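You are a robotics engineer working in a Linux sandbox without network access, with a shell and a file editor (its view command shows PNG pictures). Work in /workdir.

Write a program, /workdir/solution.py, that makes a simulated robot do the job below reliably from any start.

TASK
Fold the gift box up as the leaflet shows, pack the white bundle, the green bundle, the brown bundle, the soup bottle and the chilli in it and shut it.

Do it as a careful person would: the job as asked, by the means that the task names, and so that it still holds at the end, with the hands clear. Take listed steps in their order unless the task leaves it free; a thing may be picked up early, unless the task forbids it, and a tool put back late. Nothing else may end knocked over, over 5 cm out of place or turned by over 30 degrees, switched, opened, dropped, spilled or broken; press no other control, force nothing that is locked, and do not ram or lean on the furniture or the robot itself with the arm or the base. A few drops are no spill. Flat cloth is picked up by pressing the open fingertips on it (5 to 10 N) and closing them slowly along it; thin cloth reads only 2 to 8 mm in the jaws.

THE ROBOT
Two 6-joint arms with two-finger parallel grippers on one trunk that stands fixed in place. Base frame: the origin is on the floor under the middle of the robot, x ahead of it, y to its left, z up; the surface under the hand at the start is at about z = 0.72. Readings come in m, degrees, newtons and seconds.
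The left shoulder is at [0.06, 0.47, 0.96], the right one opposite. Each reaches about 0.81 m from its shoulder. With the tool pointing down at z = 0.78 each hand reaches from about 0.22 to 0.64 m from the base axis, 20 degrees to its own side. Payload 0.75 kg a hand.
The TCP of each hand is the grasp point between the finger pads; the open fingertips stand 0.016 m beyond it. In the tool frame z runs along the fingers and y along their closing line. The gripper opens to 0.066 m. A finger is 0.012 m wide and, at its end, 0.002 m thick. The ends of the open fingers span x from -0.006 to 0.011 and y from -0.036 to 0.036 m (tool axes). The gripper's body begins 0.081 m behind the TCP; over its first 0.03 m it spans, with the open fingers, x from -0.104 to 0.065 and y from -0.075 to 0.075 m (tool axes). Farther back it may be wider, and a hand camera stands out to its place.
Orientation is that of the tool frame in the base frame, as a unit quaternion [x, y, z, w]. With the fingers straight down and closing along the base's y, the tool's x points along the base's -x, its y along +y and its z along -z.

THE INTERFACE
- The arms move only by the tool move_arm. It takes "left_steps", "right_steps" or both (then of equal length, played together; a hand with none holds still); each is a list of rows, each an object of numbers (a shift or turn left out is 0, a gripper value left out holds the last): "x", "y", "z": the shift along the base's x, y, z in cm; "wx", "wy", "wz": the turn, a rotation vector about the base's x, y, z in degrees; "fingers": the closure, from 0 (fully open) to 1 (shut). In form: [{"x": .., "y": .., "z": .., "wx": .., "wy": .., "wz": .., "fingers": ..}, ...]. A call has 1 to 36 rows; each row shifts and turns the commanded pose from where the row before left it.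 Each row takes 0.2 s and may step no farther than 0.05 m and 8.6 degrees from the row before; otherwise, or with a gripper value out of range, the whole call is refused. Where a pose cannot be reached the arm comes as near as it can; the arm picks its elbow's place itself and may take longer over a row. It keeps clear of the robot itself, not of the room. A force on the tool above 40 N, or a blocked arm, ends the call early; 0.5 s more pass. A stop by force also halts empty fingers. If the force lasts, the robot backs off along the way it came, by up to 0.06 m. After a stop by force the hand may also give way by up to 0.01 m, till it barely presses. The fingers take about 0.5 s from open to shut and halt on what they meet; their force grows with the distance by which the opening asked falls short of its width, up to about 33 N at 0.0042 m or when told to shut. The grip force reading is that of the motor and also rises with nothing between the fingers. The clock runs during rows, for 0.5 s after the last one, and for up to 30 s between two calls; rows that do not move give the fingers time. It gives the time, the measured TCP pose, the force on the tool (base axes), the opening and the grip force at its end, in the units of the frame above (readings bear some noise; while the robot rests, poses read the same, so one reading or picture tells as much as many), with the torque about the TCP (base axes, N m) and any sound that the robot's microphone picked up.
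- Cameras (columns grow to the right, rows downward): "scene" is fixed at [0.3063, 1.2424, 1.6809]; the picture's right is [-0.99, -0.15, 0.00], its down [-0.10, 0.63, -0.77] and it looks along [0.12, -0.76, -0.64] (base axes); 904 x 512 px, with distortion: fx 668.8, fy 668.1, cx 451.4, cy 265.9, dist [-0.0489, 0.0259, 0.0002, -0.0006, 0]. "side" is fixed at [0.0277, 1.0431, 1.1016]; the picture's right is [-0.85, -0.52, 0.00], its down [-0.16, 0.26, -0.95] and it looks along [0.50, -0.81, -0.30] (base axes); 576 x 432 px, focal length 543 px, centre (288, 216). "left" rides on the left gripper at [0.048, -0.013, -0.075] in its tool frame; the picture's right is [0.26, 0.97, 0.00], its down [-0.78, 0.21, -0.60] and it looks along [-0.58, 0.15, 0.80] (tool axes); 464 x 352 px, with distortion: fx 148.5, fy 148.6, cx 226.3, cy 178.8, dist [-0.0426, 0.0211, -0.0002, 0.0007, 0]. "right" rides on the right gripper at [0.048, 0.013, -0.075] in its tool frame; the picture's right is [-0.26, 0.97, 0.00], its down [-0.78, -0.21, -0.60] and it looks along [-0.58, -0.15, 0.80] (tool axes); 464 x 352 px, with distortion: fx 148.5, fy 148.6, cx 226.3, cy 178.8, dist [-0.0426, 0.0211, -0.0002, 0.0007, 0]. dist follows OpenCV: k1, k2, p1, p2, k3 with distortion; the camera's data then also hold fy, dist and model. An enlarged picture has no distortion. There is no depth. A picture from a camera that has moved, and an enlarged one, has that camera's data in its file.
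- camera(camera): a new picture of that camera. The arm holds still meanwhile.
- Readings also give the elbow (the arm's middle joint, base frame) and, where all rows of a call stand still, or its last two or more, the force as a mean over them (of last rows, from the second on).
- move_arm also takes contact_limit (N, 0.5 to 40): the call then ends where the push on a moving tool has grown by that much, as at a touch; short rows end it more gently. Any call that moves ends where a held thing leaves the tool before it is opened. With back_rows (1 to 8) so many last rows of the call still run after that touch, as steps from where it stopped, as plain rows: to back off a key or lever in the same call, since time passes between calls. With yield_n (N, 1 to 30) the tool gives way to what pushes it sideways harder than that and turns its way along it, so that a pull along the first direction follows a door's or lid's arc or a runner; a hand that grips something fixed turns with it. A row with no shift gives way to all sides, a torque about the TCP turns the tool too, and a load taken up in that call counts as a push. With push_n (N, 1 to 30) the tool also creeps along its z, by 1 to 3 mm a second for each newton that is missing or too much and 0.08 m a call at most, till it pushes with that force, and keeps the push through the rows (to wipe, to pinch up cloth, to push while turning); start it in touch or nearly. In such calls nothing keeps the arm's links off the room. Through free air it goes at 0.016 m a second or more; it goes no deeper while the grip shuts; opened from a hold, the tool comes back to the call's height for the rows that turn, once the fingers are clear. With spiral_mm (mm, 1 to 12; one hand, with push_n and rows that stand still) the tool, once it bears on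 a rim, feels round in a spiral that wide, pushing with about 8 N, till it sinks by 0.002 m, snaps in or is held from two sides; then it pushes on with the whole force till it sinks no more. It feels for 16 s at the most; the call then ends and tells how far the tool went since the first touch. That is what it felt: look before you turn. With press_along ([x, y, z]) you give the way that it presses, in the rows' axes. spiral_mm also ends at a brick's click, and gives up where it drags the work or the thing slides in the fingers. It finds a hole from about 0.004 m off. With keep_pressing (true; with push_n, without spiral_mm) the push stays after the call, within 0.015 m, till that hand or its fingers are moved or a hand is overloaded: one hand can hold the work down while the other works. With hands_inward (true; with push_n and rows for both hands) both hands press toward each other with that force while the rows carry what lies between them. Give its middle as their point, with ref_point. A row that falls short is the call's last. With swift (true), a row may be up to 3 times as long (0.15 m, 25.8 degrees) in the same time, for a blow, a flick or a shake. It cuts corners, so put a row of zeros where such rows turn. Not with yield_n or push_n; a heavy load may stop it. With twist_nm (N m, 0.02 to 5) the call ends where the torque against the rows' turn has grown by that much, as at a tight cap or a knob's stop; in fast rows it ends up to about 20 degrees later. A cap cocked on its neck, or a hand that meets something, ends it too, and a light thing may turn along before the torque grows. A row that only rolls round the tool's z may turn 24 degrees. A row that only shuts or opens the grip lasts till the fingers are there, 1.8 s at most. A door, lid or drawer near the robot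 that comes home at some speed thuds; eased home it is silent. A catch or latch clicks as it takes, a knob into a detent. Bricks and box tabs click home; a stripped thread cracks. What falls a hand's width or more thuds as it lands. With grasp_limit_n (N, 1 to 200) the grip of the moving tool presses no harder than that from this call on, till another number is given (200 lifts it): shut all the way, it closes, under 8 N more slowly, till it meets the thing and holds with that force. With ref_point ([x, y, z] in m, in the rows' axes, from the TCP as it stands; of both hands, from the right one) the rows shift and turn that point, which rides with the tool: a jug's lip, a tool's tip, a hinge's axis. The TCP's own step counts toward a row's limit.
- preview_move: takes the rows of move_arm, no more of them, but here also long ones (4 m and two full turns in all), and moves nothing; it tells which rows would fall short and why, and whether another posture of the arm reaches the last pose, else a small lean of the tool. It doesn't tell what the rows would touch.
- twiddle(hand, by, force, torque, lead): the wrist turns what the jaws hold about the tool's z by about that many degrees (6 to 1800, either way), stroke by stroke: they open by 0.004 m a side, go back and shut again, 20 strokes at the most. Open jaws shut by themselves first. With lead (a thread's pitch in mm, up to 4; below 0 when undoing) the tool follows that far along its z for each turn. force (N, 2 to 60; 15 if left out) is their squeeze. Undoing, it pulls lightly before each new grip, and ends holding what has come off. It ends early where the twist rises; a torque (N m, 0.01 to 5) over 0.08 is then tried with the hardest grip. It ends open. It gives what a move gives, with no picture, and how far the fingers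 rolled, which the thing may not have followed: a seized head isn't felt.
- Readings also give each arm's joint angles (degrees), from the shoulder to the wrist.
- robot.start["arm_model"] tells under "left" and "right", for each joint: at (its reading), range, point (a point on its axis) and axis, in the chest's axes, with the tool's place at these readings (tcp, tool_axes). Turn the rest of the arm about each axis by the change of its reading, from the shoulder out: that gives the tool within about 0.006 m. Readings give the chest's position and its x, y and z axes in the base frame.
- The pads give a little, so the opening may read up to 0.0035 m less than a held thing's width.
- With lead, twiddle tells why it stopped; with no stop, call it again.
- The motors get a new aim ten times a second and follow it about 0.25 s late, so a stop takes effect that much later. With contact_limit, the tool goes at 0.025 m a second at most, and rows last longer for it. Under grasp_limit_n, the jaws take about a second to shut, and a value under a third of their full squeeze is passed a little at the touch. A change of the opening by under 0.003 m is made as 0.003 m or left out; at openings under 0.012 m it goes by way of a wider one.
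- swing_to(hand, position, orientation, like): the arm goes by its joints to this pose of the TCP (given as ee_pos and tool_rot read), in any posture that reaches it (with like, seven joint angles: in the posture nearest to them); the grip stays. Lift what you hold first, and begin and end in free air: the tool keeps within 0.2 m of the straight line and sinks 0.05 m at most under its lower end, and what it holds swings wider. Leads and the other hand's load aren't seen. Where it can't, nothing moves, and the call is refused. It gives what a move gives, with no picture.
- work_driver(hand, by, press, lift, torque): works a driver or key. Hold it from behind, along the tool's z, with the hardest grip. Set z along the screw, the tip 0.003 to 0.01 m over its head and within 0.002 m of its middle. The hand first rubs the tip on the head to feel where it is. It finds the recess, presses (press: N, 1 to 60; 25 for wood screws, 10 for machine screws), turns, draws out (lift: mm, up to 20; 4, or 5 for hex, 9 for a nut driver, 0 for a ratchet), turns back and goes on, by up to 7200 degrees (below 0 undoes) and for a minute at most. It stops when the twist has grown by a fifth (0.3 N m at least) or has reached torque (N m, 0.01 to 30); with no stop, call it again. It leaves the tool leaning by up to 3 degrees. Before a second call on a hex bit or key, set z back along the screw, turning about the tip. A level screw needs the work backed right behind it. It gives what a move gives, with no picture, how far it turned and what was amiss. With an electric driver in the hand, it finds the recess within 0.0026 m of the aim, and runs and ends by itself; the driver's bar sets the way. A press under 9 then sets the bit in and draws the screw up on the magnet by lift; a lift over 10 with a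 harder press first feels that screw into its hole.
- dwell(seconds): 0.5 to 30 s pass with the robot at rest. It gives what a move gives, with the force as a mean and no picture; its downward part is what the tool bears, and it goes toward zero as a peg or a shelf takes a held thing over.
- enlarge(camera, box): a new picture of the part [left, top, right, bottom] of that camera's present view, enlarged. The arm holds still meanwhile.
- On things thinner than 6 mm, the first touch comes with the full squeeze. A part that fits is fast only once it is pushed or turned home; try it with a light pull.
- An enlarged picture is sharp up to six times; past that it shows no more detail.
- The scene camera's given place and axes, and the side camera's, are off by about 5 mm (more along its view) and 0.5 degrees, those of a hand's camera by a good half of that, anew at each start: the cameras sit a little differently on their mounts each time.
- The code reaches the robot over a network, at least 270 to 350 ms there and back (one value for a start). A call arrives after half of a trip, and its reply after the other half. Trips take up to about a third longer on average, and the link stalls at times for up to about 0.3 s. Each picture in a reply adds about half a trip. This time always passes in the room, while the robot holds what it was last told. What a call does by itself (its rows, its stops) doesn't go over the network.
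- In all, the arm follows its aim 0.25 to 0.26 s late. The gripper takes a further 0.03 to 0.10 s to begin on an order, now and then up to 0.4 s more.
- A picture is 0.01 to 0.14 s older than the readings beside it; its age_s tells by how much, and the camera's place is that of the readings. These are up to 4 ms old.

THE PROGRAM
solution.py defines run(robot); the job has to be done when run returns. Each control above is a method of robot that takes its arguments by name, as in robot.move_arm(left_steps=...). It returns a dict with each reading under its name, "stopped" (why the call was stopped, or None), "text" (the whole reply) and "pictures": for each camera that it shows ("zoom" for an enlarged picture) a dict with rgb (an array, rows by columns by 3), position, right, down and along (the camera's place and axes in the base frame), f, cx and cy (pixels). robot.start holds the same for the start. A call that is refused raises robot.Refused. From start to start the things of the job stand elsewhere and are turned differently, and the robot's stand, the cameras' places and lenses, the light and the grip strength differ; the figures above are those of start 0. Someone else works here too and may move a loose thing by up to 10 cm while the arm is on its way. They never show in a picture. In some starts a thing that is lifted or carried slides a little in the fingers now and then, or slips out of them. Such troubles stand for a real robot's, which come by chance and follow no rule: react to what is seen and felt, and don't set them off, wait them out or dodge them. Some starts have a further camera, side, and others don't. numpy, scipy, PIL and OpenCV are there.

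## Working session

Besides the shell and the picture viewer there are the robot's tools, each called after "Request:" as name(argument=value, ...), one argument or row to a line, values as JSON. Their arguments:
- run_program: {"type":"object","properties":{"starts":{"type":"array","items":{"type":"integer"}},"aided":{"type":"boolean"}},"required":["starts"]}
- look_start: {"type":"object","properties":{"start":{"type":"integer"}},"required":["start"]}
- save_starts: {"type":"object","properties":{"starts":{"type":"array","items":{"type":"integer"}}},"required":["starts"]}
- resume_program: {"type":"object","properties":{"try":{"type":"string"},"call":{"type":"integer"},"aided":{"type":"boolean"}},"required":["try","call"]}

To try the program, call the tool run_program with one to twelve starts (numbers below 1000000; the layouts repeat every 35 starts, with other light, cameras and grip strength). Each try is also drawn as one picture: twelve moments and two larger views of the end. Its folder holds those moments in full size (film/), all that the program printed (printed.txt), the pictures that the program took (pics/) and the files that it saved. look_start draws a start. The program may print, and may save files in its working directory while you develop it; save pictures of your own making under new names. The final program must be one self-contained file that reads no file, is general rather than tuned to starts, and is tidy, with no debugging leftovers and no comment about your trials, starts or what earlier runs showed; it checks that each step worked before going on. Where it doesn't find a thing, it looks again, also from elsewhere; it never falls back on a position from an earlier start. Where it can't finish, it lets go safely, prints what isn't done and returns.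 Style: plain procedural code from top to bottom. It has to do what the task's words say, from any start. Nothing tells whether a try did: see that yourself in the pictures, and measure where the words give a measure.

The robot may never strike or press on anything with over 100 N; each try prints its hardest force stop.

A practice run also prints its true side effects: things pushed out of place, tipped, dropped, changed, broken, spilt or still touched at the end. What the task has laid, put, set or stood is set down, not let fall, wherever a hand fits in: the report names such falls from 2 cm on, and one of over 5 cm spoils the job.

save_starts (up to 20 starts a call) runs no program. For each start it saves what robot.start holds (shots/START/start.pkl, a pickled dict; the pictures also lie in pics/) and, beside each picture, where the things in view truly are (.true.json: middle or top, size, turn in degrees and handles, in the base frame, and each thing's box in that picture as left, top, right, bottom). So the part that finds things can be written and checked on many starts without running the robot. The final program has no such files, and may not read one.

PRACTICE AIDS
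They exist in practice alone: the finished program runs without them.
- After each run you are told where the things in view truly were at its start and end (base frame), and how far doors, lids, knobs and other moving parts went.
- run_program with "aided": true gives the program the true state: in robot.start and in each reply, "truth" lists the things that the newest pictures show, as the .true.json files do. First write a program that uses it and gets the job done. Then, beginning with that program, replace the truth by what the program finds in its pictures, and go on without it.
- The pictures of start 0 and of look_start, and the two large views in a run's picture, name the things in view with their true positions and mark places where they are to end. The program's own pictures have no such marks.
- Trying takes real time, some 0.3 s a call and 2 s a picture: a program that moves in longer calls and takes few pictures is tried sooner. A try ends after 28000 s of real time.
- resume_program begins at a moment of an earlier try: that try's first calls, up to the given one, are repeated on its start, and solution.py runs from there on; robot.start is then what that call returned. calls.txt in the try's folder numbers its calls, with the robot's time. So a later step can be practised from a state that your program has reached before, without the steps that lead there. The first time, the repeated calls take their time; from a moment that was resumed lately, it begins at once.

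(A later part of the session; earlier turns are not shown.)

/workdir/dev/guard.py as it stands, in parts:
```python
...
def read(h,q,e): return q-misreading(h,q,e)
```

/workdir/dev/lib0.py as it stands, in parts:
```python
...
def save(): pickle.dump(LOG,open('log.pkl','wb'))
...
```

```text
truly, at the start (base frame, m): gift box middle [0.362, 0.225, 0.721], turned 11.0 degrees; white bundle middle [0.358, -0.005, 0.73], turned -174.0 degrees; gift box inside top [0.362, 0.227, 0.723], turned 11.0 degrees; green bundle middle [0.661, -0.142, 0.73], turned -67.0 degrees; brown bundle middle [0.318, -0.183, 0.73], turned 136.0 degrees; soup bottle middle [0.479, -0.271, 0.732], turned -27.0 degrees; chilli middle [0.432, -0.08, 0.733], turned 82.0 degrees; gift box front wall middle [0.382, 0.119, 0.721], turned to -0.0 degrees (shut 90.0, open 0.0); gift box left front ear middle [0.256, 0.096, 0.721], turned to -0.0 degrees (shut 90.0, open 0.0); gift box wall top middle [0.387, 0.089, 0.721], turned to -0.0 degrees (shut 90.0, open 0.0); gift box inner wall middle [0.393, 0.06, 0.721], turned to -0.0 degrees (shut 90.0, open 0.0); gift box left side middle [0.236, 0.202, 0.721], turned to 0.0 degrees (shut 90.0, open 0.0); gift box right front ear middle [0.507, 0.143, 0.721], turned to -0.0 degrees (shut 90.0, open 0.0); gift box back wall middle [0.342, 0.331, 0.721], turned to -0.0 degrees (shut 90.0, open 0.0); gift box right side middle [0.488, 0.248, 0.721], turned to 0.0 degrees (shut 90.0, open 0.0); gift box left back ear middle [0.216, 0.307, 0.721], turned to 0.0 degrees (shut 90.0, open 0.0)
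truly, at the end (base frame, m): gift box middle [0.399, -0.069, 0.721], turned 0.0 degrees; white bundle middle [0.399, -0.124, 0.733], turned 0.0 degrees; gift box inside top [0.399, -0.068, 0.723], turned 0.0 degrees; green bundle middle [0.399, -0.093, 0.733], turned 0.0 degrees; brown bundle middle [0.396, -0.059, 0.733], turned 178.0 degrees; soup bottle middle [0.427, -0.021, 0.735], turned 0.0 degrees; chilli middle [0.348, -0.019, 0.736], turned 142.0 degrees; gift box wall top middle [0.399, -0.148, 0.775], turned to 88.8 degrees (shut 90.0, open 0.0); gift box left front ear middle [0.326, -0.148, 0.748], turned to 89.6 degrees (shut 90.0, open 0.0); gift box front wall middle [0.399, -0.151, 0.748], turned to 89.5 degrees (shut 90.0, open 0.0); gift box inner wall middle [0.399, -0.144, 0.749], turned to 90.4 degrees (shut 90.0, open 0.0); gift box lid flap middle [0.399, -0.14, 0.748], turned to 87.2 degrees (shut 90.0, open 0.0); gift box right front ear middle [0.471, -0.148, 0.748], turned to 89.6 degrees (shut 90.0, open 0.0); gift box lid middle [0.399, -0.064, 0.772], turned to 92.8 degrees (shut 90.0, open 0.0); gift box left lid wing middle [0.302, -0.066, 0.752], turned to 90.9 degrees (shut 90.0, open 0.0); gift box left side middle [0.297, -0.07, 0.748], turned to 89.5 degrees (shut 90.0, open 0.0)
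truly, parts that move: gift box front wall turns from 90 (shut) to 0 (open) degrees: -0 at the start, -0.1 to 90.5 on the way, 89.5 at the end; gift box left front ear turns from 90 (shut) to 0 (open) degrees: -0 at the start, -62.8 to 155.5 on the way, 89.6 at the end; gift box wall top turns from 90 (shut) to 0 (open) degrees: -0 at the start, -0.3 to 97.8 on the way, 88.8 at the end; gift box inner wall turns from 90 (shut) to 0 (open) degrees: -0 at the start, -0 to 110.1 on the way, 90.4 at the end; gift box left side turns from 90 (shut) to 0 (open) degrees: 0 at the start, 0 to 156 on the way, 89.5 at the end; gift box right front ear turns from 90 (shut) to 0 (open) degrees: -0 at the start, -76.7 to 155.8 on the way, 89.6 at the end; gift box back wall turns from 90 (shut) to 0 (open) degrees: -0 at the start, -0.2 to 90.5 on the way, 88.9 at the end; gift box right side turns from 90 (shut) to 0 (open) degrees: 0 at the start, 0 to 160.4 on the way, 89.5 at the end
The box is folded, packed and shut.

start 64023: the program ran to its end; ended at 2037 s after 889 calls; force stops 0; side effects: none; picture: runs/107_start64023/film.png
truly, at the start (base frame, m): gift box middle [0.403, 0.135, 0.721], turned -14.0 degrees; white bundle middle [0.651, -0.158, 0.73], turned 1.0 degrees; gift box inside top [0.403, 0.137, 0.723], turned -14.0 degrees; green bundle middle [0.363, -0.097, 0.73], turned 5.0 degrees; brown bundle middle [0.292, -0.243, 0.73], turned -85.0 degrees; soup bottle middle [0.568, -0.072, 0.732], turned 10.0 degrees; chilli middle [0.394, -0.284, 0.733], turned -145.0 degrees; gift box front wall middle [0.376, 0.03, 0.721], turned to -0.0 degrees (shut 90.0, open 0.0); gift box wall top middle [0.369, 0.001, 0.721], turned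 to -0.0 degrees (shut 90.0, open 0.0); gift box left front ear middle [0.252, 0.062, 0.721], turned to -0.0 degrees (shut 90.0, open 0.0); gift box left side middle [0.278, 0.166, 0.721], turned to 0.0 degrees (shut 90.0, open 0.0); gift box inner wall middle [0.362, -0.027, 0.721], turned to -0.0 degrees (shut 90.0, open 0.0); gift box back wall middle [0.429, 0.24, 0.721], turned to -0.0 degrees (shut 90.0, open 0.0); gift box right front ear middle [0.501, 0.0, 0.721], turned to -0.0 degrees (shut 90.0, open 0.0); gift box left back ear middle [0.305, 0.27, 0.721], turned to 0.0 degrees (shut 90.0, open 0.0); gift box right side middle [0.527, 0.104, 0.721], turned to 0.0 degrees (shut 90.0, open 0.0)
truly, at the end (base frame, m): gift box middle [0.411, -0.057, 0.721], turned -3.0 degrees; white bundle middle [0.408, -0.111, 0.733], turned 177.0 degrees; gift box inside top [0.411, -0.055, 0.723], turned -3.0 degrees; green bundle middle [0.412, -0.079, 0.733], turned 177.0 degrees; brown bundle middle [0.41, -0.052, 0.733], turned -5.0 degrees; soup bottle middle [0.443, -0.014, 0.735], turned -2.0 degrees; chilli middle [0.362, -0.004, 0.736], turned -89.0 degrees; gift box wall top middle [0.408, -0.135, 0.774], turned to 91.1 degrees (shut 90.0, open 0.0); gift box front wall middle [0.407, -0.139, 0.748], turned to 89.5 degrees (shut 90.0, open 0.0); gift box left front ear middle [0.335, -0.132, 0.748], turned to 89.6 degrees (shut 90.0, open 0.0); gift box inner wall middle [0.408, -0.131, 0.748], turned to 88.1 degrees (shut 90.0, open 0.0); gift box lid flap middle [0.408, -0.127, 0.748], turned to 86.0 degrees (shut 90.0, open 0.0); gift box right front ear middle [0.48, -0.139, 0.748], turned to 89.6 degrees (shut 90.0, open 0.0); gift box lid middle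 [0.412, -0.05, 0.772], turned to 93.8 degrees (shut 90.0, open 0.0); gift box left side middle [0.31, -0.052, 0.748], turned to 89.6 degrees (shut 90.0, open 0.0); gift box left lid wing middle [0.315, -0.048, 0.752], turned to 92.6 degrees (shut 90.0, open 0.0)
truly, parts that move: gift box front wall turns from 90 (shut) to 0 (open) degrees: -0 at the start, -0.1 to 90.5 on the way, 89.5 at the end; gift box wall top turns from 90 (shut) to 0 (open) degrees: -0 at the start, -0.1 to 97.7 on the way, 91.1 at the end; gift box left front ear turns from 90 (shut) to 0 (open) degrees: -0 at the start, -68.2 to 154.4 on the way, 89.6 at the end; gift box left side turns from 90 (shut) to 0 (open) degrees: 0 at the start, 0 to 157.7 on the way, 89.6 at the end; gift box inner wall turns from 90 (shut) to 0 (open) degrees: -0 at the start, -0 to 110 on the way, 88.1 at the end; gift box back wall turns from 90 (shut) to 0 (open) degrees: -0 at the start, -0.2 to 90.5 on the way, 87.7 at the end; gift box right front ear turns from 90 (shut) to 0 (open) degrees: -0 at the start, -77.3 to 155.6 on the way, 89.6 at the end; gift box left back ear turns from 90 (shut) to 0 (open) degrees: 0 at the start, -68.1 to 158.4 on the way, 89.5 at the end
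The box is folded, packed and shut.

start 65032: the program ran to its end; ended at 1912 s after 813 calls; force stops 0; side effects: none; picture: runs/107_start65032/film.png
truly, at the start (base frame, m): gift box middle [0.309, 0.152, 0.721], turned 11.0 degrees; white bundle middle [0.321, -0.154, 0.73], turned -4.0 degrees; gift box inside top [0.309, 0.154, 0.723], turned 11.0 degrees; green bundle middle [0.528, -0.316, 0.73], turned -142.0 degrees; brown bundle middle [0.289, -0.232, 0.73], turned 11.0 degrees; soup bottle middle [0.495, -0.049, 0.732], turned -139.0 degrees; chilli middle [0.272, -0.36, 0.733], turned -158.0 degrees; gift box front wall middle [0.33, 0.046, 0.721], turned to -0.0 degrees (shut 90.0, open 0.0); gift box wall top middle [0.336, 0.017, 0.721], turned to -0.0 degrees (shut 90.0, open 0.0); gift box left front ear middle [0.204, 0.022, 0.721], turned to -0.0 degrees (shut 90.0, open 0.0); gift box inner wall middle [0.341, -0.012, 0.721], turned to -0.0 degrees (shut 90.0, open 0.0); gift box left side middle [0.183, 0.128, 0.721], turned to 0.0 degrees (shut 90.0, open 0.0); gift box right front ear middle [0.455, 0.072, 0.721], turned to -0.0 degrees (shut 90.0, open 0.0); gift box right side middle [0.435, 0.177, 0.721], turned to 0.0 degrees (shut 90.0, open 0.0); gift box back wall middle [0.288, 0.259, 0.721], turned to -0.0 degrees (shut 90.0, open 0.0); gift box left back ear middle [0.163, 0.233, 0.721], turned to 0.0 degrees (shut 90.0, open 0.0)
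truly, at the end (base frame, m): gift box middle [0.396, -0.066, 0.721], turned -1.0 degrees; white bundle middle [0.394, -0.116, 0.733], turned -1.0 degrees; gift box inside top [0.396, -0.064, 0.723], turned -1.0 degrees; green bundle middle [0.397, -0.086, 0.733], turned 0.0 degrees; brown bundle middle [0.395, -0.057, 0.733], turned 177.0 degrees; soup bottle middle [0.426, -0.02, 0.735], turned -1.0 degrees; chilli middle [0.344, -0.012, 0.736], turned -100.0 degrees; gift box wall top middle [0.395, -0.144, 0.775], turned to 90.1 degrees (shut 90.0, open 0.0); gift box front wall middle [0.395, -0.148, 0.748], turned to 89.5 degrees (shut 90.0, open 0.0); gift box lid flap middle [0.395, -0.136, 0.754], turned to 87.8 degrees (shut 90.0, open 0.0); gift box left front ear middle [0.322, -0.143, 0.748], turned to 89.6 degrees (shut 90.0, open 0.0); gift box inner wall middle [0.395, -0.141, 0.748], turned to 89.2 degrees (shut 90.0, open 0.0); gift box right front ear middle [0.467, -0.146, 0.748], turned to 89.6 degrees (shut 90.0, open 0.0); gift box lid middle [0.396, -0.059, 0.775], turned to 91.9 degrees (shut 90.0, open 0.0); gift box left side middle [0.295, -0.064, 0.748], turned to 89.5 degrees (shut 90.0, open 0.0); gift box right lid wing middle [0.492, -0.064, 0.755], turned to 92.8 degrees (shut 90.0, open 0.0)
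truly, parts that move: gift box front wall turns from 90 (shut) to 0 (open) degrees: -0 at the start, -0.1 to 90.5 on the way, 89.5 at the end; gift box wall top turns from 90 (shut) to 0 (open) degrees: -0 at the start, -0.1 to 97.8 on the way, 90.1 at the end; gift box left front ear turns from 90 (shut) to 0 (open) degrees: -0 at the start, -69.6 to 154.4 on the way, 89.6 at the end; gift box inner wall turns from 90 (shut) to 0 (open) degrees: -0 at the start, -0 to 109.5 on the way, 89.2 at the end; gift box left side turns from 90 (shut) to 0 (open) degrees: 0 at the start, 0 to 158.1 on the way, 89.5 at the end; gift box right front ear turns from 90 (shut) to 0 (open) degrees: -0 at the start, -77.3 to 155 on the way, 89.6 at the end; gift box right side turns from 90 (shut) to 0 (open) degrees: 0 at the start, 0 to 160.6 on the way, 89.5 at the end; gift box back wall turns from 90 (shut) to 0 (open) degrees: -0 at the start, -0.7 to 90.5 on the way, 87.6 at the end
The box is folded, packed and shut.

start 66004: the program ran to its end; ended at 1875 s after 789 calls; force stops 0; side effects: none; picture: runs/107_start66004/film.png
truly, at the start (base frame, m): gift box middle [0.355, 0.148, 0.721], turned -4.0 degrees; white bundle middle [0.316, -0.141, 0.73], turned 9.0 degrees; gift box inside top [0.355, 0.15, 0.723], turned -4.0 degrees; green bundle middle [0.349, -0.242, 0.73], turned 11.0 degrees; brown bundle middle [0.575, -0.209, 0.73], turned 90.0 degrees; soup bottle middle [0.493, -0.243, 0.732], turned 51.0 degrees; chilli middle [0.635, -0.222, 0.733], turned 76.0 degrees; gift box front wall middle [0.347, 0.04, 0.721], turned to -0.0 degrees (shut 90.0, open 0.0); gift box wall top middle [0.345, 0.01, 0.721], turned to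 -0.0 degrees (shut 90.0, open 0.0); gift box inner wall middle [0.343, -0.019, 0.721], turned to -0.0 degrees (shut 90.0, open 0.0); gift box left front ear middle [0.219, 0.05, 0.721], turned to -0.0 degrees (shut 90.0, open 0.0); gift box left side middle [0.228, 0.158, 0.721], turned to 0.0 degrees (shut 90.0, open 0.0); gift box right front ear middle [0.475, 0.031, 0.721], turned to -0.0 degrees (shut 90.0, open 0.0); gift box right side middle [0.483, 0.138, 0.721], turned to 0.0 degrees (shut 90.0, open 0.0); gift box back wall middle [0.364, 0.256, 0.721], turned to -0.0 degrees (shut 90.0, open 0.0); gift box left back ear middle [0.236, 0.265, 0.721], turned to 0.0 degrees (shut 90.0, open 0.0)
truly, at the end (base frame, m): gift box middle [0.398, -0.076, 0.721], turned 2.0 degrees; white bundle middle [0.398, -0.128, 0.733], turned -178.0 degrees; gift box inside top [0.398, -0.074, 0.723], turned 2.0 degrees; green bundle middle [0.399, -0.1, 0.733], turned -179.0 degrees; brown bundle middle [0.399, -0.073, 0.733], turned -178.0 degrees; soup bottle middle [0.423, -0.03, 0.735], turned -177.0 degrees; chilli middle [0.343, -0.025, 0.736], turned 47.0 degrees; gift box wall top middle [0.401, -0.154, 0.775], turned to 88.4 degrees (shut 90.0, open 0.0); gift box left front ear middle [0.329, -0.157, 0.748], turned to 89.6 degrees (shut 90.0, open 0.0); gift box front wall middle [0.401, -0.158, 0.748], turned to 89.5 degrees (shut 90.0, open 0.0); gift box inner wall middle [0.401, -0.15, 0.749], turned to 90.8 degrees (shut 90.0, open 0.0); gift box lid flap middle [0.401, -0.147, 0.746], turned to 87.5 degrees (shut 90.0, open 0.0); gift box right front ear middle [0.474, -0.151, 0.748], turned to 89.6 degrees (shut 90.0, open 0.0); gift box lid middle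 [0.398, -0.071, 0.771], turned to 92.6 degrees (shut 90.0, open 0.0); gift box left lid wing middle [0.302, -0.077, 0.751], turned to 92.8 degrees (shut 90.0, open 0.0); gift box left side middle [0.296, -0.08, 0.748], turned to 89.5 degrees (shut 90.0, open 0.0)
truly, parts that move: gift box front wall turns from 90 (shut) to 0 (open) degrees: -0 at the start, -0.1 to 90.5 on the way, 89.5 at the end; gift box wall top turns from 90 (shut) to 0 (open) degrees: -0 at the start, -0.2 to 97.8 on the way, 88.4 at the end; gift box inner wall turns from 90 (shut) to 0 (open) degrees: -0 at the start, -0 to 109.6 on the way, 90.8 at the end; gift box left front ear turns from 90 (shut) to 0 (open) degrees: -0 at the start, -62 to 156 on the way, 89.6 at the end; gift box left side turns from 90 (shut) to 0 (open) degrees: 0 at the start, 0 to 155.8 on the way, 89.5 at the end; gift box right front ear turns from 90 (shut) to 0 (open) degrees: -0 at the start, -76.9 to 152.7 on the way, 89.6 at the end; gift box right side turns from 90 (shut) to 0 (open) degrees: 0 at the start, 0 to 160.5 on the way, 89.5 at the end; gift box back wall turns from 90 (shut) to 0 (open) degrees: -0 at the start, -0.8 to 90.5 on the way, 89.9 at the end
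The box is folded, packed and shut.

start 67016: the program ran to its end; ended at 2129 s after 937 calls; force stops 0; side effects: none; picture: runs/107_start67016/film.png
truly, at the start (base frame, m): gift box middle [0.378, 0.389, 0.721], turned 34.0 degrees; white bundle middle [0.371, 0.118, 0.73], turned -17.0 degrees; gift box inside top [0.377, 0.391, 0.723], turned 34.0 degrees; green bundle middle [0.275, 0.032, 0.73], turned -5.0 degrees; brown bundle middle [0.32, -0.131, 0.73], turned 10.0 degrees; soup bottle middle [0.532, -0.007, 0.732], turned 10.0 degrees; chilli middle [0.518, 0.16, 0.733], turned -131.0 degrees; gift box back wall middle [0.317, 0.479, 0.721], turned to -0.0 degrees (shut 90.0, open 0.0); gift box right side middle [0.484, 0.461, 0.721], turned to 0.0 degrees (shut 90.0, open 0.0); gift box right back ear middle [0.423, 0.55, 0.721], turned to 0.0 degrees (shut 90.0, open 0.0); gift box left side middle [0.272, 0.317, 0.721], turned to 0.0 degrees (shut 90.0, open 0.0); gift box left back ear middle [0.211, 0.407, 0.721], turned to 0.0 degrees (shut 90.0, open 0.0); gift box left front ear middle [0.332, 0.229, 0.721], turned to -0.0 degrees (shut 90.0, open 0.0); gift box lid middle [0.259, 0.564, 0.721], turned to -0.0 degrees (shut 90.0, open 0.0); gift box front wall middle [0.439, 0.3, 0.721], turned to -0.0 degrees (shut 90.0, open 0.0); gift box wall top middle [0.455, 0.275, 0.721], turned to -0.0 degrees (shut 90.0, open 0.0)
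truly, at the end (base frame, m): gift box middle [0.401, -0.053, 0.721], turned 2.0 degrees; white bundle middle [0.402, -0.108, 0.733], turned 2.0 degrees; gift box inside top [0.401, -0.052, 0.723], turned 2.0 degrees; green bundle middle [0.402, -0.073, 0.733], turned 2.0 degrees; brown bundle middle [0.401, -0.042, 0.733], turned -179.0 degrees; soup bottle middle [0.427, -0.003, 0.735], turned 1.0 degrees; chilli middle [0.346, 0.003, 0.736], turned -42.0 degrees; gift box wall top middle [0.403, -0.132, 0.775], turned to 86.3 degrees (shut 90.0, open 0.0); gift box left front ear middle [0.331, -0.134, 0.748], turned to 89.6 degrees (shut 90.0, open 0.0); gift box front wall middle [0.403, -0.135, 0.748], turned to 89.5 degrees (shut 90.0, open 0.0); gift box inner wall middle [0.403, -0.128, 0.749], turned to 92.9 degrees (shut 90.0, open 0.0); gift box lid flap middle [0.403, -0.124, 0.748], turned to 87.7 degrees (shut 90.0, open 0.0); gift box right front ear middle [0.475, -0.129, 0.748], turned to 89.6 degrees (shut 90.0, open 0.0); gift box lid middle [0.4, -0.048, 0.772], turned to 92.4 degrees (shut 90.0, open 0.0); gift box left lid wing middle [0.304, -0.053, 0.752], turned to 90.9 degrees (shut 90.0, open 0.0); gift box left side middle [0.299, -0.056, 0.748], turned to 89.4 degrees (shut 90.0, open 0.0)
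truly, parts that move: gift box back wall turns from 90 (shut) to 0 (open) degrees: -0 at the start, -1.1 to 90.5 on the way, 89.4 at the end; gift box right side turns from 90 (shut) to 0 (open) degrees: 0 at the start, 0 to 160.5 on the way, 89.4 at the end; gift box right back ear turns from 90 (shut) to 0 (open) degrees: 0 at the start, -76.9 to 154 on the way, 89.6 at the end; gift box left side turns from 90 (shut) to 0 (open) degrees: 0 at the start, 0 to 150.5 on the way, 89.4 at the end; gift box left back ear turns from 90 (shut) to 0 (open) degrees: 0 at the start, -43.4 to 156.8 on the way, 89.6 at the end; gift box left front ear turns from 90 (shut) to 0 (open) degrees: -0 at the start, -43.5 to 157.7 on the way, 89.6 at the end; gift box lid turns from 90 (shut) to 0 (open) degrees: -0 at the start, -0.7 to 92.4 on the way, 92.4 at the end; gift box front wall turns from 90 (shut) to 0 (open) degrees: -0 at the start, -0.1 to 90.5 on the way, 89.5 at the end
Trouble: the lid does not stay down.
The box is folded, packed and shut.

start 68016: the program ran to its end; ended at 1921 s after 816 calls; force stops 0; side effects: none; picture: runs/107_start68016/film.png
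truly, at the start (base frame, m): gift box middle [0.418, 0.134, 0.721], turned -30.0 degrees; white bundle middle [0.46, -0.124, 0.73], turned -3.0 degrees; gift box inside top [0.419, 0.136, 0.723], turned -30.0 degrees; green bundle middle [0.512, -0.406, 0.73], turned 12.0 degrees; brown bundle middle [0.364, -0.271, 0.73], turned -141.0 degrees; soup bottle middle [0.599, -0.291, 0.732], turned -38.0 degrees; chilli middle [0.546, -0.189, 0.733], turned -116.0 degrees; gift box front wall middle [0.364, 0.04, 0.721], turned to -0.0 degrees (shut 90.0, open 0.0); gift box wall top middle [0.349, 0.014, 0.721], turned to -0.0 degrees (shut 90.0, open 0.0); gift box inner wall middle [0.335, -0.011, 0.721], turned to -0.0 degrees (shut 90.0, open 0.0); gift box left front ear middle [0.253, 0.104, 0.721], turned to -0.0 degrees (shut 90.0, open 0.0); gift box right front ear middle [0.476, -0.022, 0.721], turned to -0.0 degrees (shut 90.0, open 0.0); gift box left side middle [0.306, 0.198, 0.721], turned to 0.0 degrees (shut 90.0, open 0.0); gift box right side middle [0.529, 0.071, 0.721], turned to 0.0 degrees (shut 90.0, open 0.0); gift box back wall middle [0.471, 0.229, 0.721], turned to -0.0 degrees (shut 90.0, open 0.0); gift box left back ear middle [0.36, 0.291, 0.721], turned to 0.0 degrees (shut 90.0, open 0.0)
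truly, at the end (base frame, m): gift box middle [0.4, -0.066, 0.721], turned -1.0 degrees; white bundle middle [0.397, -0.121, 0.733], turned -2.0 degrees; gift box inside top [0.4, -0.065, 0.723], turned -1.0 degrees; green bundle middle [0.398, -0.085, 0.733], turned -1.0 degrees; brown bundle middle [0.4, -0.056, 0.733], turned -3.0 degrees; soup bottle middle [0.428, -0.021, 0.735], turned -2.0 degrees; chilli middle [0.35, -0.013, 0.736], turned -58.0 degrees; gift box wall top middle [0.398, -0.145, 0.775], turned to 88.5 degrees (shut 90.0, open 0.0); gift box front wall middle [0.398, -0.148, 0.748], turned to 89.5 degrees (shut 90.0, open 0.0); gift box left front ear middle [0.326, -0.143, 0.748], turned to 89.6 degrees (shut 90.0, open 0.0); gift box lid flap middle [0.398, -0.137, 0.754], turned to 87.8 degrees (shut 90.0, open 0.0); gift box inner wall middle [0.398, -0.141, 0.749], turned to 90.8 degrees (shut 90.0, open 0.0); gift box right front ear middle [0.47, -0.147, 0.748], turned to 89.6 degrees (shut 90.0, open 0.0); gift box lid middle [0.4, -0.059, 0.775], turned to 91.8 degrees (shut 90.0, open 0.0); gift box left lid wing middle [0.304, -0.061, 0.755], turned to 92.1 degrees (shut 90.0, open 0.0); gift box left side middle [0.298, -0.064, 0.748], turned to 89.6 degrees (shut 90.0, open 0.0)
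truly, parts that move: gift box front wall turns from 90 (shut) to 0 (open) degrees: -0 at the start, -0.1 to 90.5 on the way, 89.5 at the end; gift box wall top turns from 90 (shut) to 0 (open) degrees: -0 at the start, -0.4 to 97.4 on the way, 88.5 at the end; gift box inner wall turns from 90 (shut) to 0 (open) degrees: -0 at the start, -0 to 109.2 on the way, 90.8 at the end; gift box left front ear turns from 90 (shut) to 0 (open) degrees: -0 at the start, -68 to 155.2 on the way, 89.6 at the end; gift box right front ear turns from 90 (shut) to 0 (open) degrees: -0 at the start, -76.5 to 154.4 on the way, 89.6 at the end; gift box left side turns from 90 (shut) to 0 (open) degrees: 0 at the start, 0 to 157.6 on the way, 89.6 at the end; gift box right side turns from 90 (shut) to 0 (open) degrees: 0 at the start, 0 to 160.3 on the way, 89.5 at the end; gift box back wall turns from 90 (shut) to 0 (open) degrees: -0 at the start, -0.2 to 90.5 on the way, 87.6 at the end
The box is folded, packed and shut.

start 69015: the program ran to its end; ended at 2135 s after 900 calls; force stops 0; side effects: none; picture: runs/107_start69015/film.png
truly, at the start (base frame, m): gift box middle [0.344, 0.232, 0.721], turned -7.0 degrees; white bundle middle [0.494, -0.122, 0.73], turned -1.0 degrees; gift box inside top [0.344, 0.234, 0.723], turned -7.0 degrees; green bundle middle [0.324, -0.028, 0.73], turned -11.0 degrees; brown bundle middle [0.228, -0.24, 0.73], turned -76.0 degrees; soup bottle middle [0.453, -0.254, 0.732], turned 150.0 degrees; chilli middle [0.573, -0.056, 0.733], turned 136.0 degrees; gift box front wall middle [0.33, 0.125, 0.721], turned to -0.0 degrees (shut 90.0, open 0.0); gift box right front ear middle [0.457, 0.11, 0.721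], turned to -0.0 degrees (shut 90.0, open 0.0); gift box wall top middle [0.326, 0.095, 0.721], turned to -0.0 degrees (shut 90.0, open 0.0); gift box right side middle [0.471, 0.216, 0.721], turned to 0.0 degrees (shut 90.0, open 0.0); gift box inner wall middle [0.322, 0.066, 0.721], turned to -0.0 degrees (shut 90.0, open 0.0); gift box left front ear middle [0.203, 0.142, 0.721], turned to -0.0 degrees (shut 90.0, open 0.0); gift box back wall middle [0.357, 0.34, 0.721], turned to -0.0 degrees (shut 90.0, open 0.0); gift box right back ear middle [0.484, 0.323, 0.721], turned to 0.0 degrees (shut 90.0, open 0.0); gift box left side middle [0.216, 0.249, 0.721], turned to 0.0 degrees (shut 90.0, open 0.0)
truly, at the end (base frame, m): gift box middle [0.4, -0.084, 0.721], turned -1.0 degrees; white bundle middle [0.397, -0.139, 0.733], turned -1.0 degrees; gift box inside top [0.4, -0.083, 0.723], turned -1.0 degrees; green bundle middle [0.402, -0.108, 0.733], turned 0.0 degrees; brown bundle middle [0.399, -0.076, 0.733], turned -2.0 degrees; soup bottle middle [0.43, -0.039, 0.735], turned 179.0 degrees; chilli middle [0.349, -0.035, 0.736], turned -76.0 degrees; gift box wall top middle [0.398, -0.163, 0.775], turned to 88.3 degrees (shut 90.0, open 0.0); gift box front wall middle [0.398, -0.166, 0.748], turned to 89.5 degrees (shut 90.0, open 0.0); gift box inner wall middle [0.398, -0.159, 0.749], turned to 90.9 degrees (shut 90.0, open 0.0); gift box lid flap middle [0.398, -0.154, 0.752], turned to 87.3 degrees (shut 90.0, open 0.0); gift box left front ear middle [0.326, -0.161, 0.748], turned to 89.6 degrees (shut 90.0, open 0.0); gift box right front ear middle [0.47, -0.164, 0.748], turned to 89.6 degrees (shut 90.0, open 0.0); gift box lid middle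 [0.4, -0.077, 0.774], turned to 92.4 degrees (shut 90.0, open 0.0); gift box left lid wing middle [0.303, -0.078, 0.754], turned to 91.1 degrees (shut 90.0, open 0.0); gift box left side middle [0.298, -0.082, 0.748], turned to 89.5 degrees (shut 90.0, open 0.0)
truly, parts that move: gift box front wall turns from 90 (shut) to 0 (open) degrees: -0 at the start, -0.8 to 90.5 on the way, 89.5 at the end; gift box right front ear turns from 90 (shut) to 0 (open) degrees: -0 at the start, -77.2 to 152 on the way, 89.6 at the end; gift box wall top turns from 90 (shut) to 0 (open) degrees: -0 at the start, -1.5 to 97.9 on the way, 88.3 at the end; gift box right side turns from 90 (shut) to 0 (open) degrees: 0 at the start, 0 to 160.6 on the way, 89.5 at the end; gift box inner wall turns from 90 (shut) to 0 (open) degrees: -0 at the start, -0 to 109.4 on the way, 90.9 at the end; gift box left front ear turns from 90 (shut) to 0 (open) degrees: -0 at the start, -75.4 to 153.1 on the way, 89.6 at the end; gift box back wall turns from 90 (shut) to 0 (open) degrees: -0 at the start, -0.6 to 90.5 on the way, 87.6 at the end; gift box right back ear turns from 90 (shut) to 0 (open) degrees: 0 at the start, -77.2 to 153 on the way, 89.5 at the end
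The box is folded, packed and shut.

start 70034: the program ran to its end; ended at 1947 s after 859 calls; force stops 0; side effects: none; picture: runs/107_start70034/film.png
truly, at the start (base frame, m): gift box middle [0.347, 0.284, 0.721], turned -11.0 degrees; white bundle middle [0.398, 0.05, 0.73], turned 15.0 degrees; gift box inside top [0.348, 0.286, 0.723], turned -11.0 degrees; green bundle middle [0.356, -0.032, 0.73], turned 0.0 degrees; brown bundle middle [0.349, -0.189, 0.73], turned 96.0 degrees; soup bottle middle [0.634, 0.097, 0.732], turned -82.0 degrees; chilli middle [0.55, -0.011, 0.733], turned 46.0 degrees; gift box front wall middle [0.327, 0.178, 0.721], turned to -0.0 degrees (shut 90.0, open 0.0); gift box wall top middle [0.322, 0.149, 0.721], turned to -0.0 degrees (shut 90.0, open 0.0); gift box inner wall middle [0.316, 0.12, 0.721], turned to -0.0 degrees (shut 90.0, open 0.0); gift box right front ear middle [0.453, 0.155, 0.721], turned to -0.0 degrees (shut 90.0, open 0.0); gift box right side middle [0.473, 0.261, 0.721], turned to 0.0 degrees (shut 90.0, open 0.0); gift box left front ear middle [0.202, 0.203, 0.721], turned to -0.0 degrees (shut 90.0, open 0.0); gift box left side middle [0.221, 0.308, 0.721], turned to 0.0 degrees (shut 90.0, open 0.0); gift box back wall middle [0.367, 0.391, 0.721], turned to -0.0 degrees (shut 90.0, open 0.0); gift box right back ear middle [0.493, 0.366, 0.721], turned to 0.0 degrees (shut 90.0, open 0.0)
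truly, at the end (base frame, m): gift box middle [0.4, -0.065, 0.721], turned -3.0 degrees; white bundle middle [0.399, -0.119, 0.733], turned 176.0 degrees; gift box inside top [0.4, -0.063, 0.723], turned -3.0 degrees; green bundle middle [0.4, -0.084, 0.733], turned 177.0 degrees; brown bundle middle [0.398, -0.056, 0.733], turned 175.0 degrees; soup bottle middle [0.429, -0.02, 0.735], turned -3.0 degrees; chilli middle [0.35, -0.012, 0.736], turned -168.0 degrees; gift box wall top middle [0.396, -0.143, 0.775], turned to 90.0 degrees (shut 90.0, open 0.0); gift box front wall middle [0.396, -0.147, 0.748], turned to 89.5 degrees (shut 90.0, open 0.0); gift box left front ear middle [0.324, -0.14, 0.748], turned to 89.6 degrees (shut 90.0, open 0.0); gift box inner wall middle [0.396, -0.14, 0.748], turned to 89.2 degrees (shut 90.0, open 0.0); gift box lid flap middle [0.396, -0.135, 0.747], turned to 86.2 degrees (shut 90.0, open 0.0); gift box right front ear middle [0.468, -0.147, 0.748], turned to 89.6 degrees (shut 90.0, open 0.0); gift box lid middle [0.4, -0.058, 0.772], turned to 93.6 degrees (shut 90.0, open 0.0); gift box left side middle [0.298, -0.06, 0.748], turned to 89.6 degrees (shut 90.0, open 0.0); gift box left lid wing middle [0.303, -0.056, 0.751], turned to 90.1 degrees (shut 90.0, open 0.0)
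truly, parts that move: gift box front wall turns from 90 (shut) to 0 (open) degrees: -0 at the start, -0.1 to 90.5 on the way, 89.5 at the end; gift box wall top turns from 90 (shut) to 0 (open) degrees: -0 at the start, -0.1 to 97.8 on the way, 90 at the end; gift box inner wall turns from 90 (shut) to 0 (open) degrees: -0 at the start, -0 to 109.6 on the way, 89.2 at the end; gift box right front ear turns from 90 (shut) to 0 (open) degrees: -0 at the start, -77.1 to 155.5 on the way, 89.6 at the end; gift box right side turns from 90 (shut) to 0 (open) degrees: 0 at the start, 0 to 160.5 on the way, 89.6 at the end; gift box left front ear turns from 90 (shut) to 0 (open) degrees: -0 at the start, -47.8 to 155.7 on the way, 89.6 at the end; gift box left side turns from 90 (shut) to 0 (open) degrees: 0 at the start, 0 to 151.6 on the way, 89.6 at the end; gift box back wall turns from 90 (shut) to 0 (open) degrees: -0 at the start, -0.7 to 90.5 on the way, 88.3 at the end
The box is folded, packed and shut.

start 71029: the program ran to its end; ended at 1906 s after 800 calls; force stops 0; side effects: none; picture: runs/107_start71029/film.png
truly, at the start (base frame, m): gift box middle [0.36, 0.316, 0.721], turned 21.0 degrees; white bundle middle [0.363, 0.026, 0.73], turned -13.0 degrees; gift box inside top [0.359, 0.317, 0.723], turned 21.0 degrees; green bundle middle [0.319, -0.107, 0.73], turned -16.0 degrees; brown bundle middle [0.432, -0.242, 0.73], turned 18.0 degrees; soup bottle middle [0.512, -0.068, 0.732], turned 67.0 degrees; chilli middle [0.581, -0.08, 0.733], turned -174.0 degrees; gift box front wall middle [0.399, 0.215, 0.721], turned to -0.0 degrees (shut 90.0, open 0.0); gift box wall top middle [0.41, 0.187, 0.721], turned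 to -0.0 degrees (shut 90.0, open 0.0); gift box inner wall middle [0.42, 0.159, 0.721], turned to -0.0 degrees (shut 90.0, open 0.0); gift box left front ear middle [0.279, 0.17, 0.721], turned to -0.0 degrees (shut 90.0, open 0.0); gift box left side middle [0.24, 0.27, 0.721], turned to 0.0 degrees (shut 90.0, open 0.0); gift box right front ear middle [0.518, 0.261, 0.721], turned to -0.0 degrees (shut 90.0, open 0.0); gift box right side middle [0.48, 0.362, 0.721], turned to 0.0 degrees (shut 90.0, open 0.0); gift box back wall middle [0.321, 0.417, 0.721], turned to -0.0 degrees (shut 90.0, open 0.0); gift box left back ear middle [0.202, 0.37, 0.721], turned to 0.0 degrees (shut 90.0, open 0.0)
truly, at the end (base frame, m): gift box middle [0.4, -0.068, 0.721], turned -1.0 degrees; white bundle middle [0.398, -0.117, 0.734], turned -1.0 degrees; gift box inside top [0.4, -0.066, 0.723], turned -1.0 degrees; green bundle middle [0.4, -0.087, 0.733], turned -1.0 degrees; brown bundle middle [0.398, -0.059, 0.733], turned 177.0 degrees; soup bottle middle [0.428, -0.022, 0.735], turned 179.0 degrees; chilli middle [0.348, -0.013, 0.736], turned -57.0 degrees; gift box wall top middle [0.398, -0.147, 0.775], turned to 79.1 degrees (shut 90.0, open 0.0); gift box front wall middle [0.398, -0.15, 0.748], turned to 89.6 degrees (shut 90.0, open 0.0); gift box lid flap middle [0.399, -0.138, 0.757], turned to 88.8 degrees (shut 90.0, open 0.0); gift box left front ear middle [0.326, -0.145, 0.748], turned to 89.6 degrees (shut 90.0, open 0.0); gift box inner wall middle [0.399, -0.143, 0.75], turned to 100.0 degrees (shut 90.0, open 0.0); gift box right front ear middle [0.471, -0.148, 0.748], turned to 89.6 degrees (shut 90.0, open 0.0); gift box lid middle [0.4, -0.061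, 0.777], turned to 90.7 degrees (shut 90.0, open 0.0); gift box left lid wing middle [0.303, -0.063, 0.757], turned to 92.0 degrees (shut 90.0, open 0.0); gift box left side middle [0.298, -0.067, 0.748], turned to 89.4 degrees (shut 90.0, open 0.0)
truly, parts that move: gift box front wall turns from 90 (shut) to 0 (open) degrees: -0 at the start, -0.1 to 90.6 on the way, 89.6 at the end; gift box wall top turns from 90 (shut) to 0 (open) degrees: -0 at the start, -0 to 79.4 on the way, 79.1 at the end; gift box inner wall turns from 90 (shut) to 0 (open) degrees: -0 at the start, -0 to 131.2 on the way, 100 at the end; gift box left front ear turns from 90 (shut) to 0 (open) degrees: -0 at the start, -68.1 to 155.7 on the way, 89.6 at the end; gift box left side turns from 90 (shut) to 0 (open) degrees: 0 at the start, 0 to 157.6 on the way, 89.4 at the end; gift box right front ear turns from 90 (shut) to 0 (open) degrees: -0 at the start, -77.9 to 153.4 on the way, 89.6 at the end; gift box right side turns from 90 (shut) to 0 (open) degrees: 0 at the start, 0 to 160.8 on the way, 89.4 at the end; gift box back wall turns from 90 (shut) to 0 (open) degrees: -0 at the start, -0.5 to 90.5 on the way, 87.5 at the end
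The box is folded, packed and shut.
```

```bash
cd /workdir && python3 - <<'E'
from PIL import Image, ImageDraw
import glob
f=sorted(glob.glob("runs/107_start67016/pics/*_right.png"),key=lambda n:int(n.split("/")[-1].split("_")[0]))[-3:]
g=sorted(glob.glob("runs/107_start71029/pics/*_right.png"))
f+=[g[-2],g[-1],sorted(glob.glob("runs/107_start70034/pics/*_right.png"))[-1]]
W,H=464,352
im=Image.new("RGB",(W*3,H*2))
for i,n in enumerate(f):
    p=Image.open(n).convert("RGB")
    ImageDraw.Draw(p).text((5,5),n[14:19]+" "+n.split("/")[-1],fill=(0,0,255))
    im.paste(p,((i%3)*W,(i//3)*H))
im.save("tmp/check107.png")
E
sed -n '/^def hold_wall_top/,/^def raise_wings/p' src/e_fold.py | grep -n "^def " ; sed -n '/^def fold_front_wall/,/^def /p' src/e_fold.py
```

```text
1:def hold_wall_top(hand, u, v, R, force):
13:def lock_front_wall():
38:def fold_front_wall():
48:def raise_wings_and_flap():
def fold_front_wall():
    pry("right", "inner", 0, 0)
    hold("left", (0, 25), pointing(90, 0, 28), 40)
    lift_front_wall()
    roll_inner_wall()
    lock_front_wall()


# ----------------------------------------------------------------------------------------- the lid

def raise_wings_and_flap():
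```

View /workdir/tmp/check107.png

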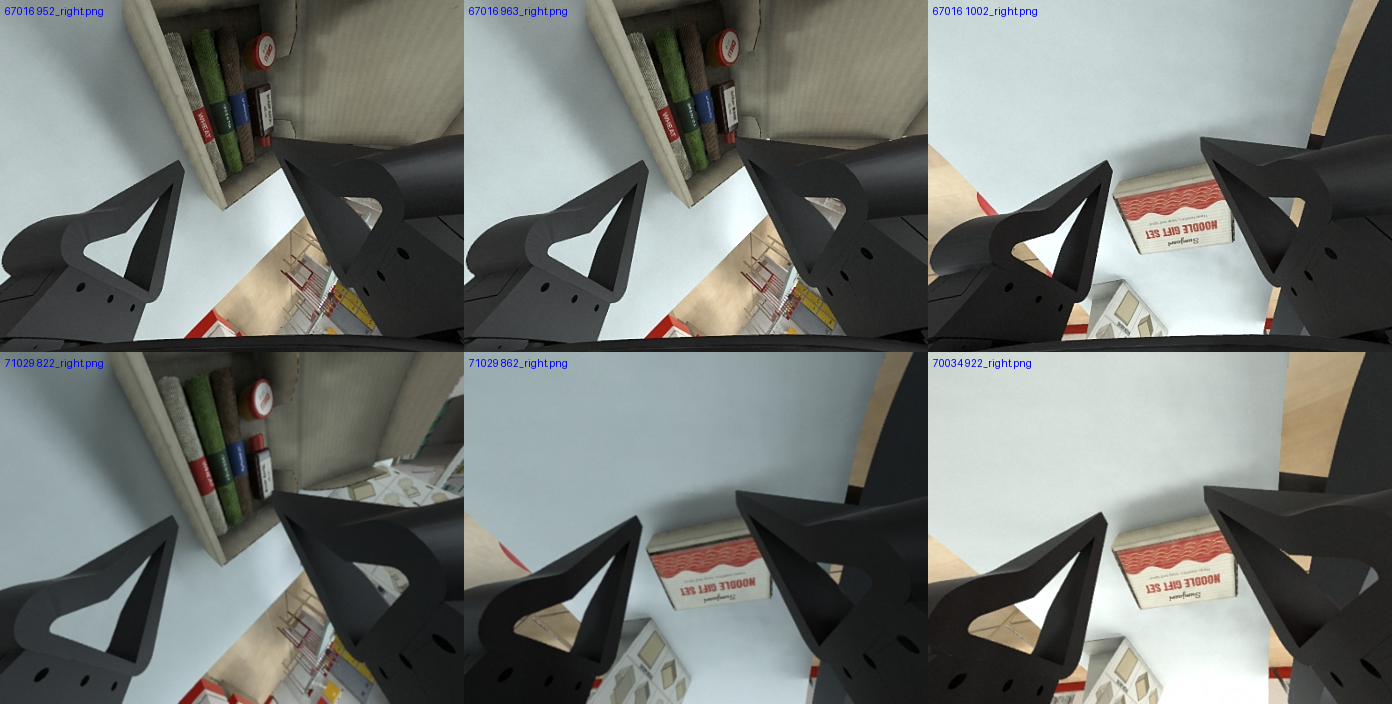

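```bash
cd /workdir && md5sum solution.py tmp/final_107.py && wc -l solution.py && python3 -c "import ast;ast.parse(open('solution.py').read());print('ok')" && grep -n -i -E "open\(|truth|pickle|imwrite|\.save|debug|start [0-9]|trial|TODO" solution.py
```

```text
3bbe0c35cadaff8bb70aa108e3d6611f  solution.py
3bbe0c35cadaff8bb70aa108e3d6611f  tmp/final_107.py
1656 solution.py
ok
```

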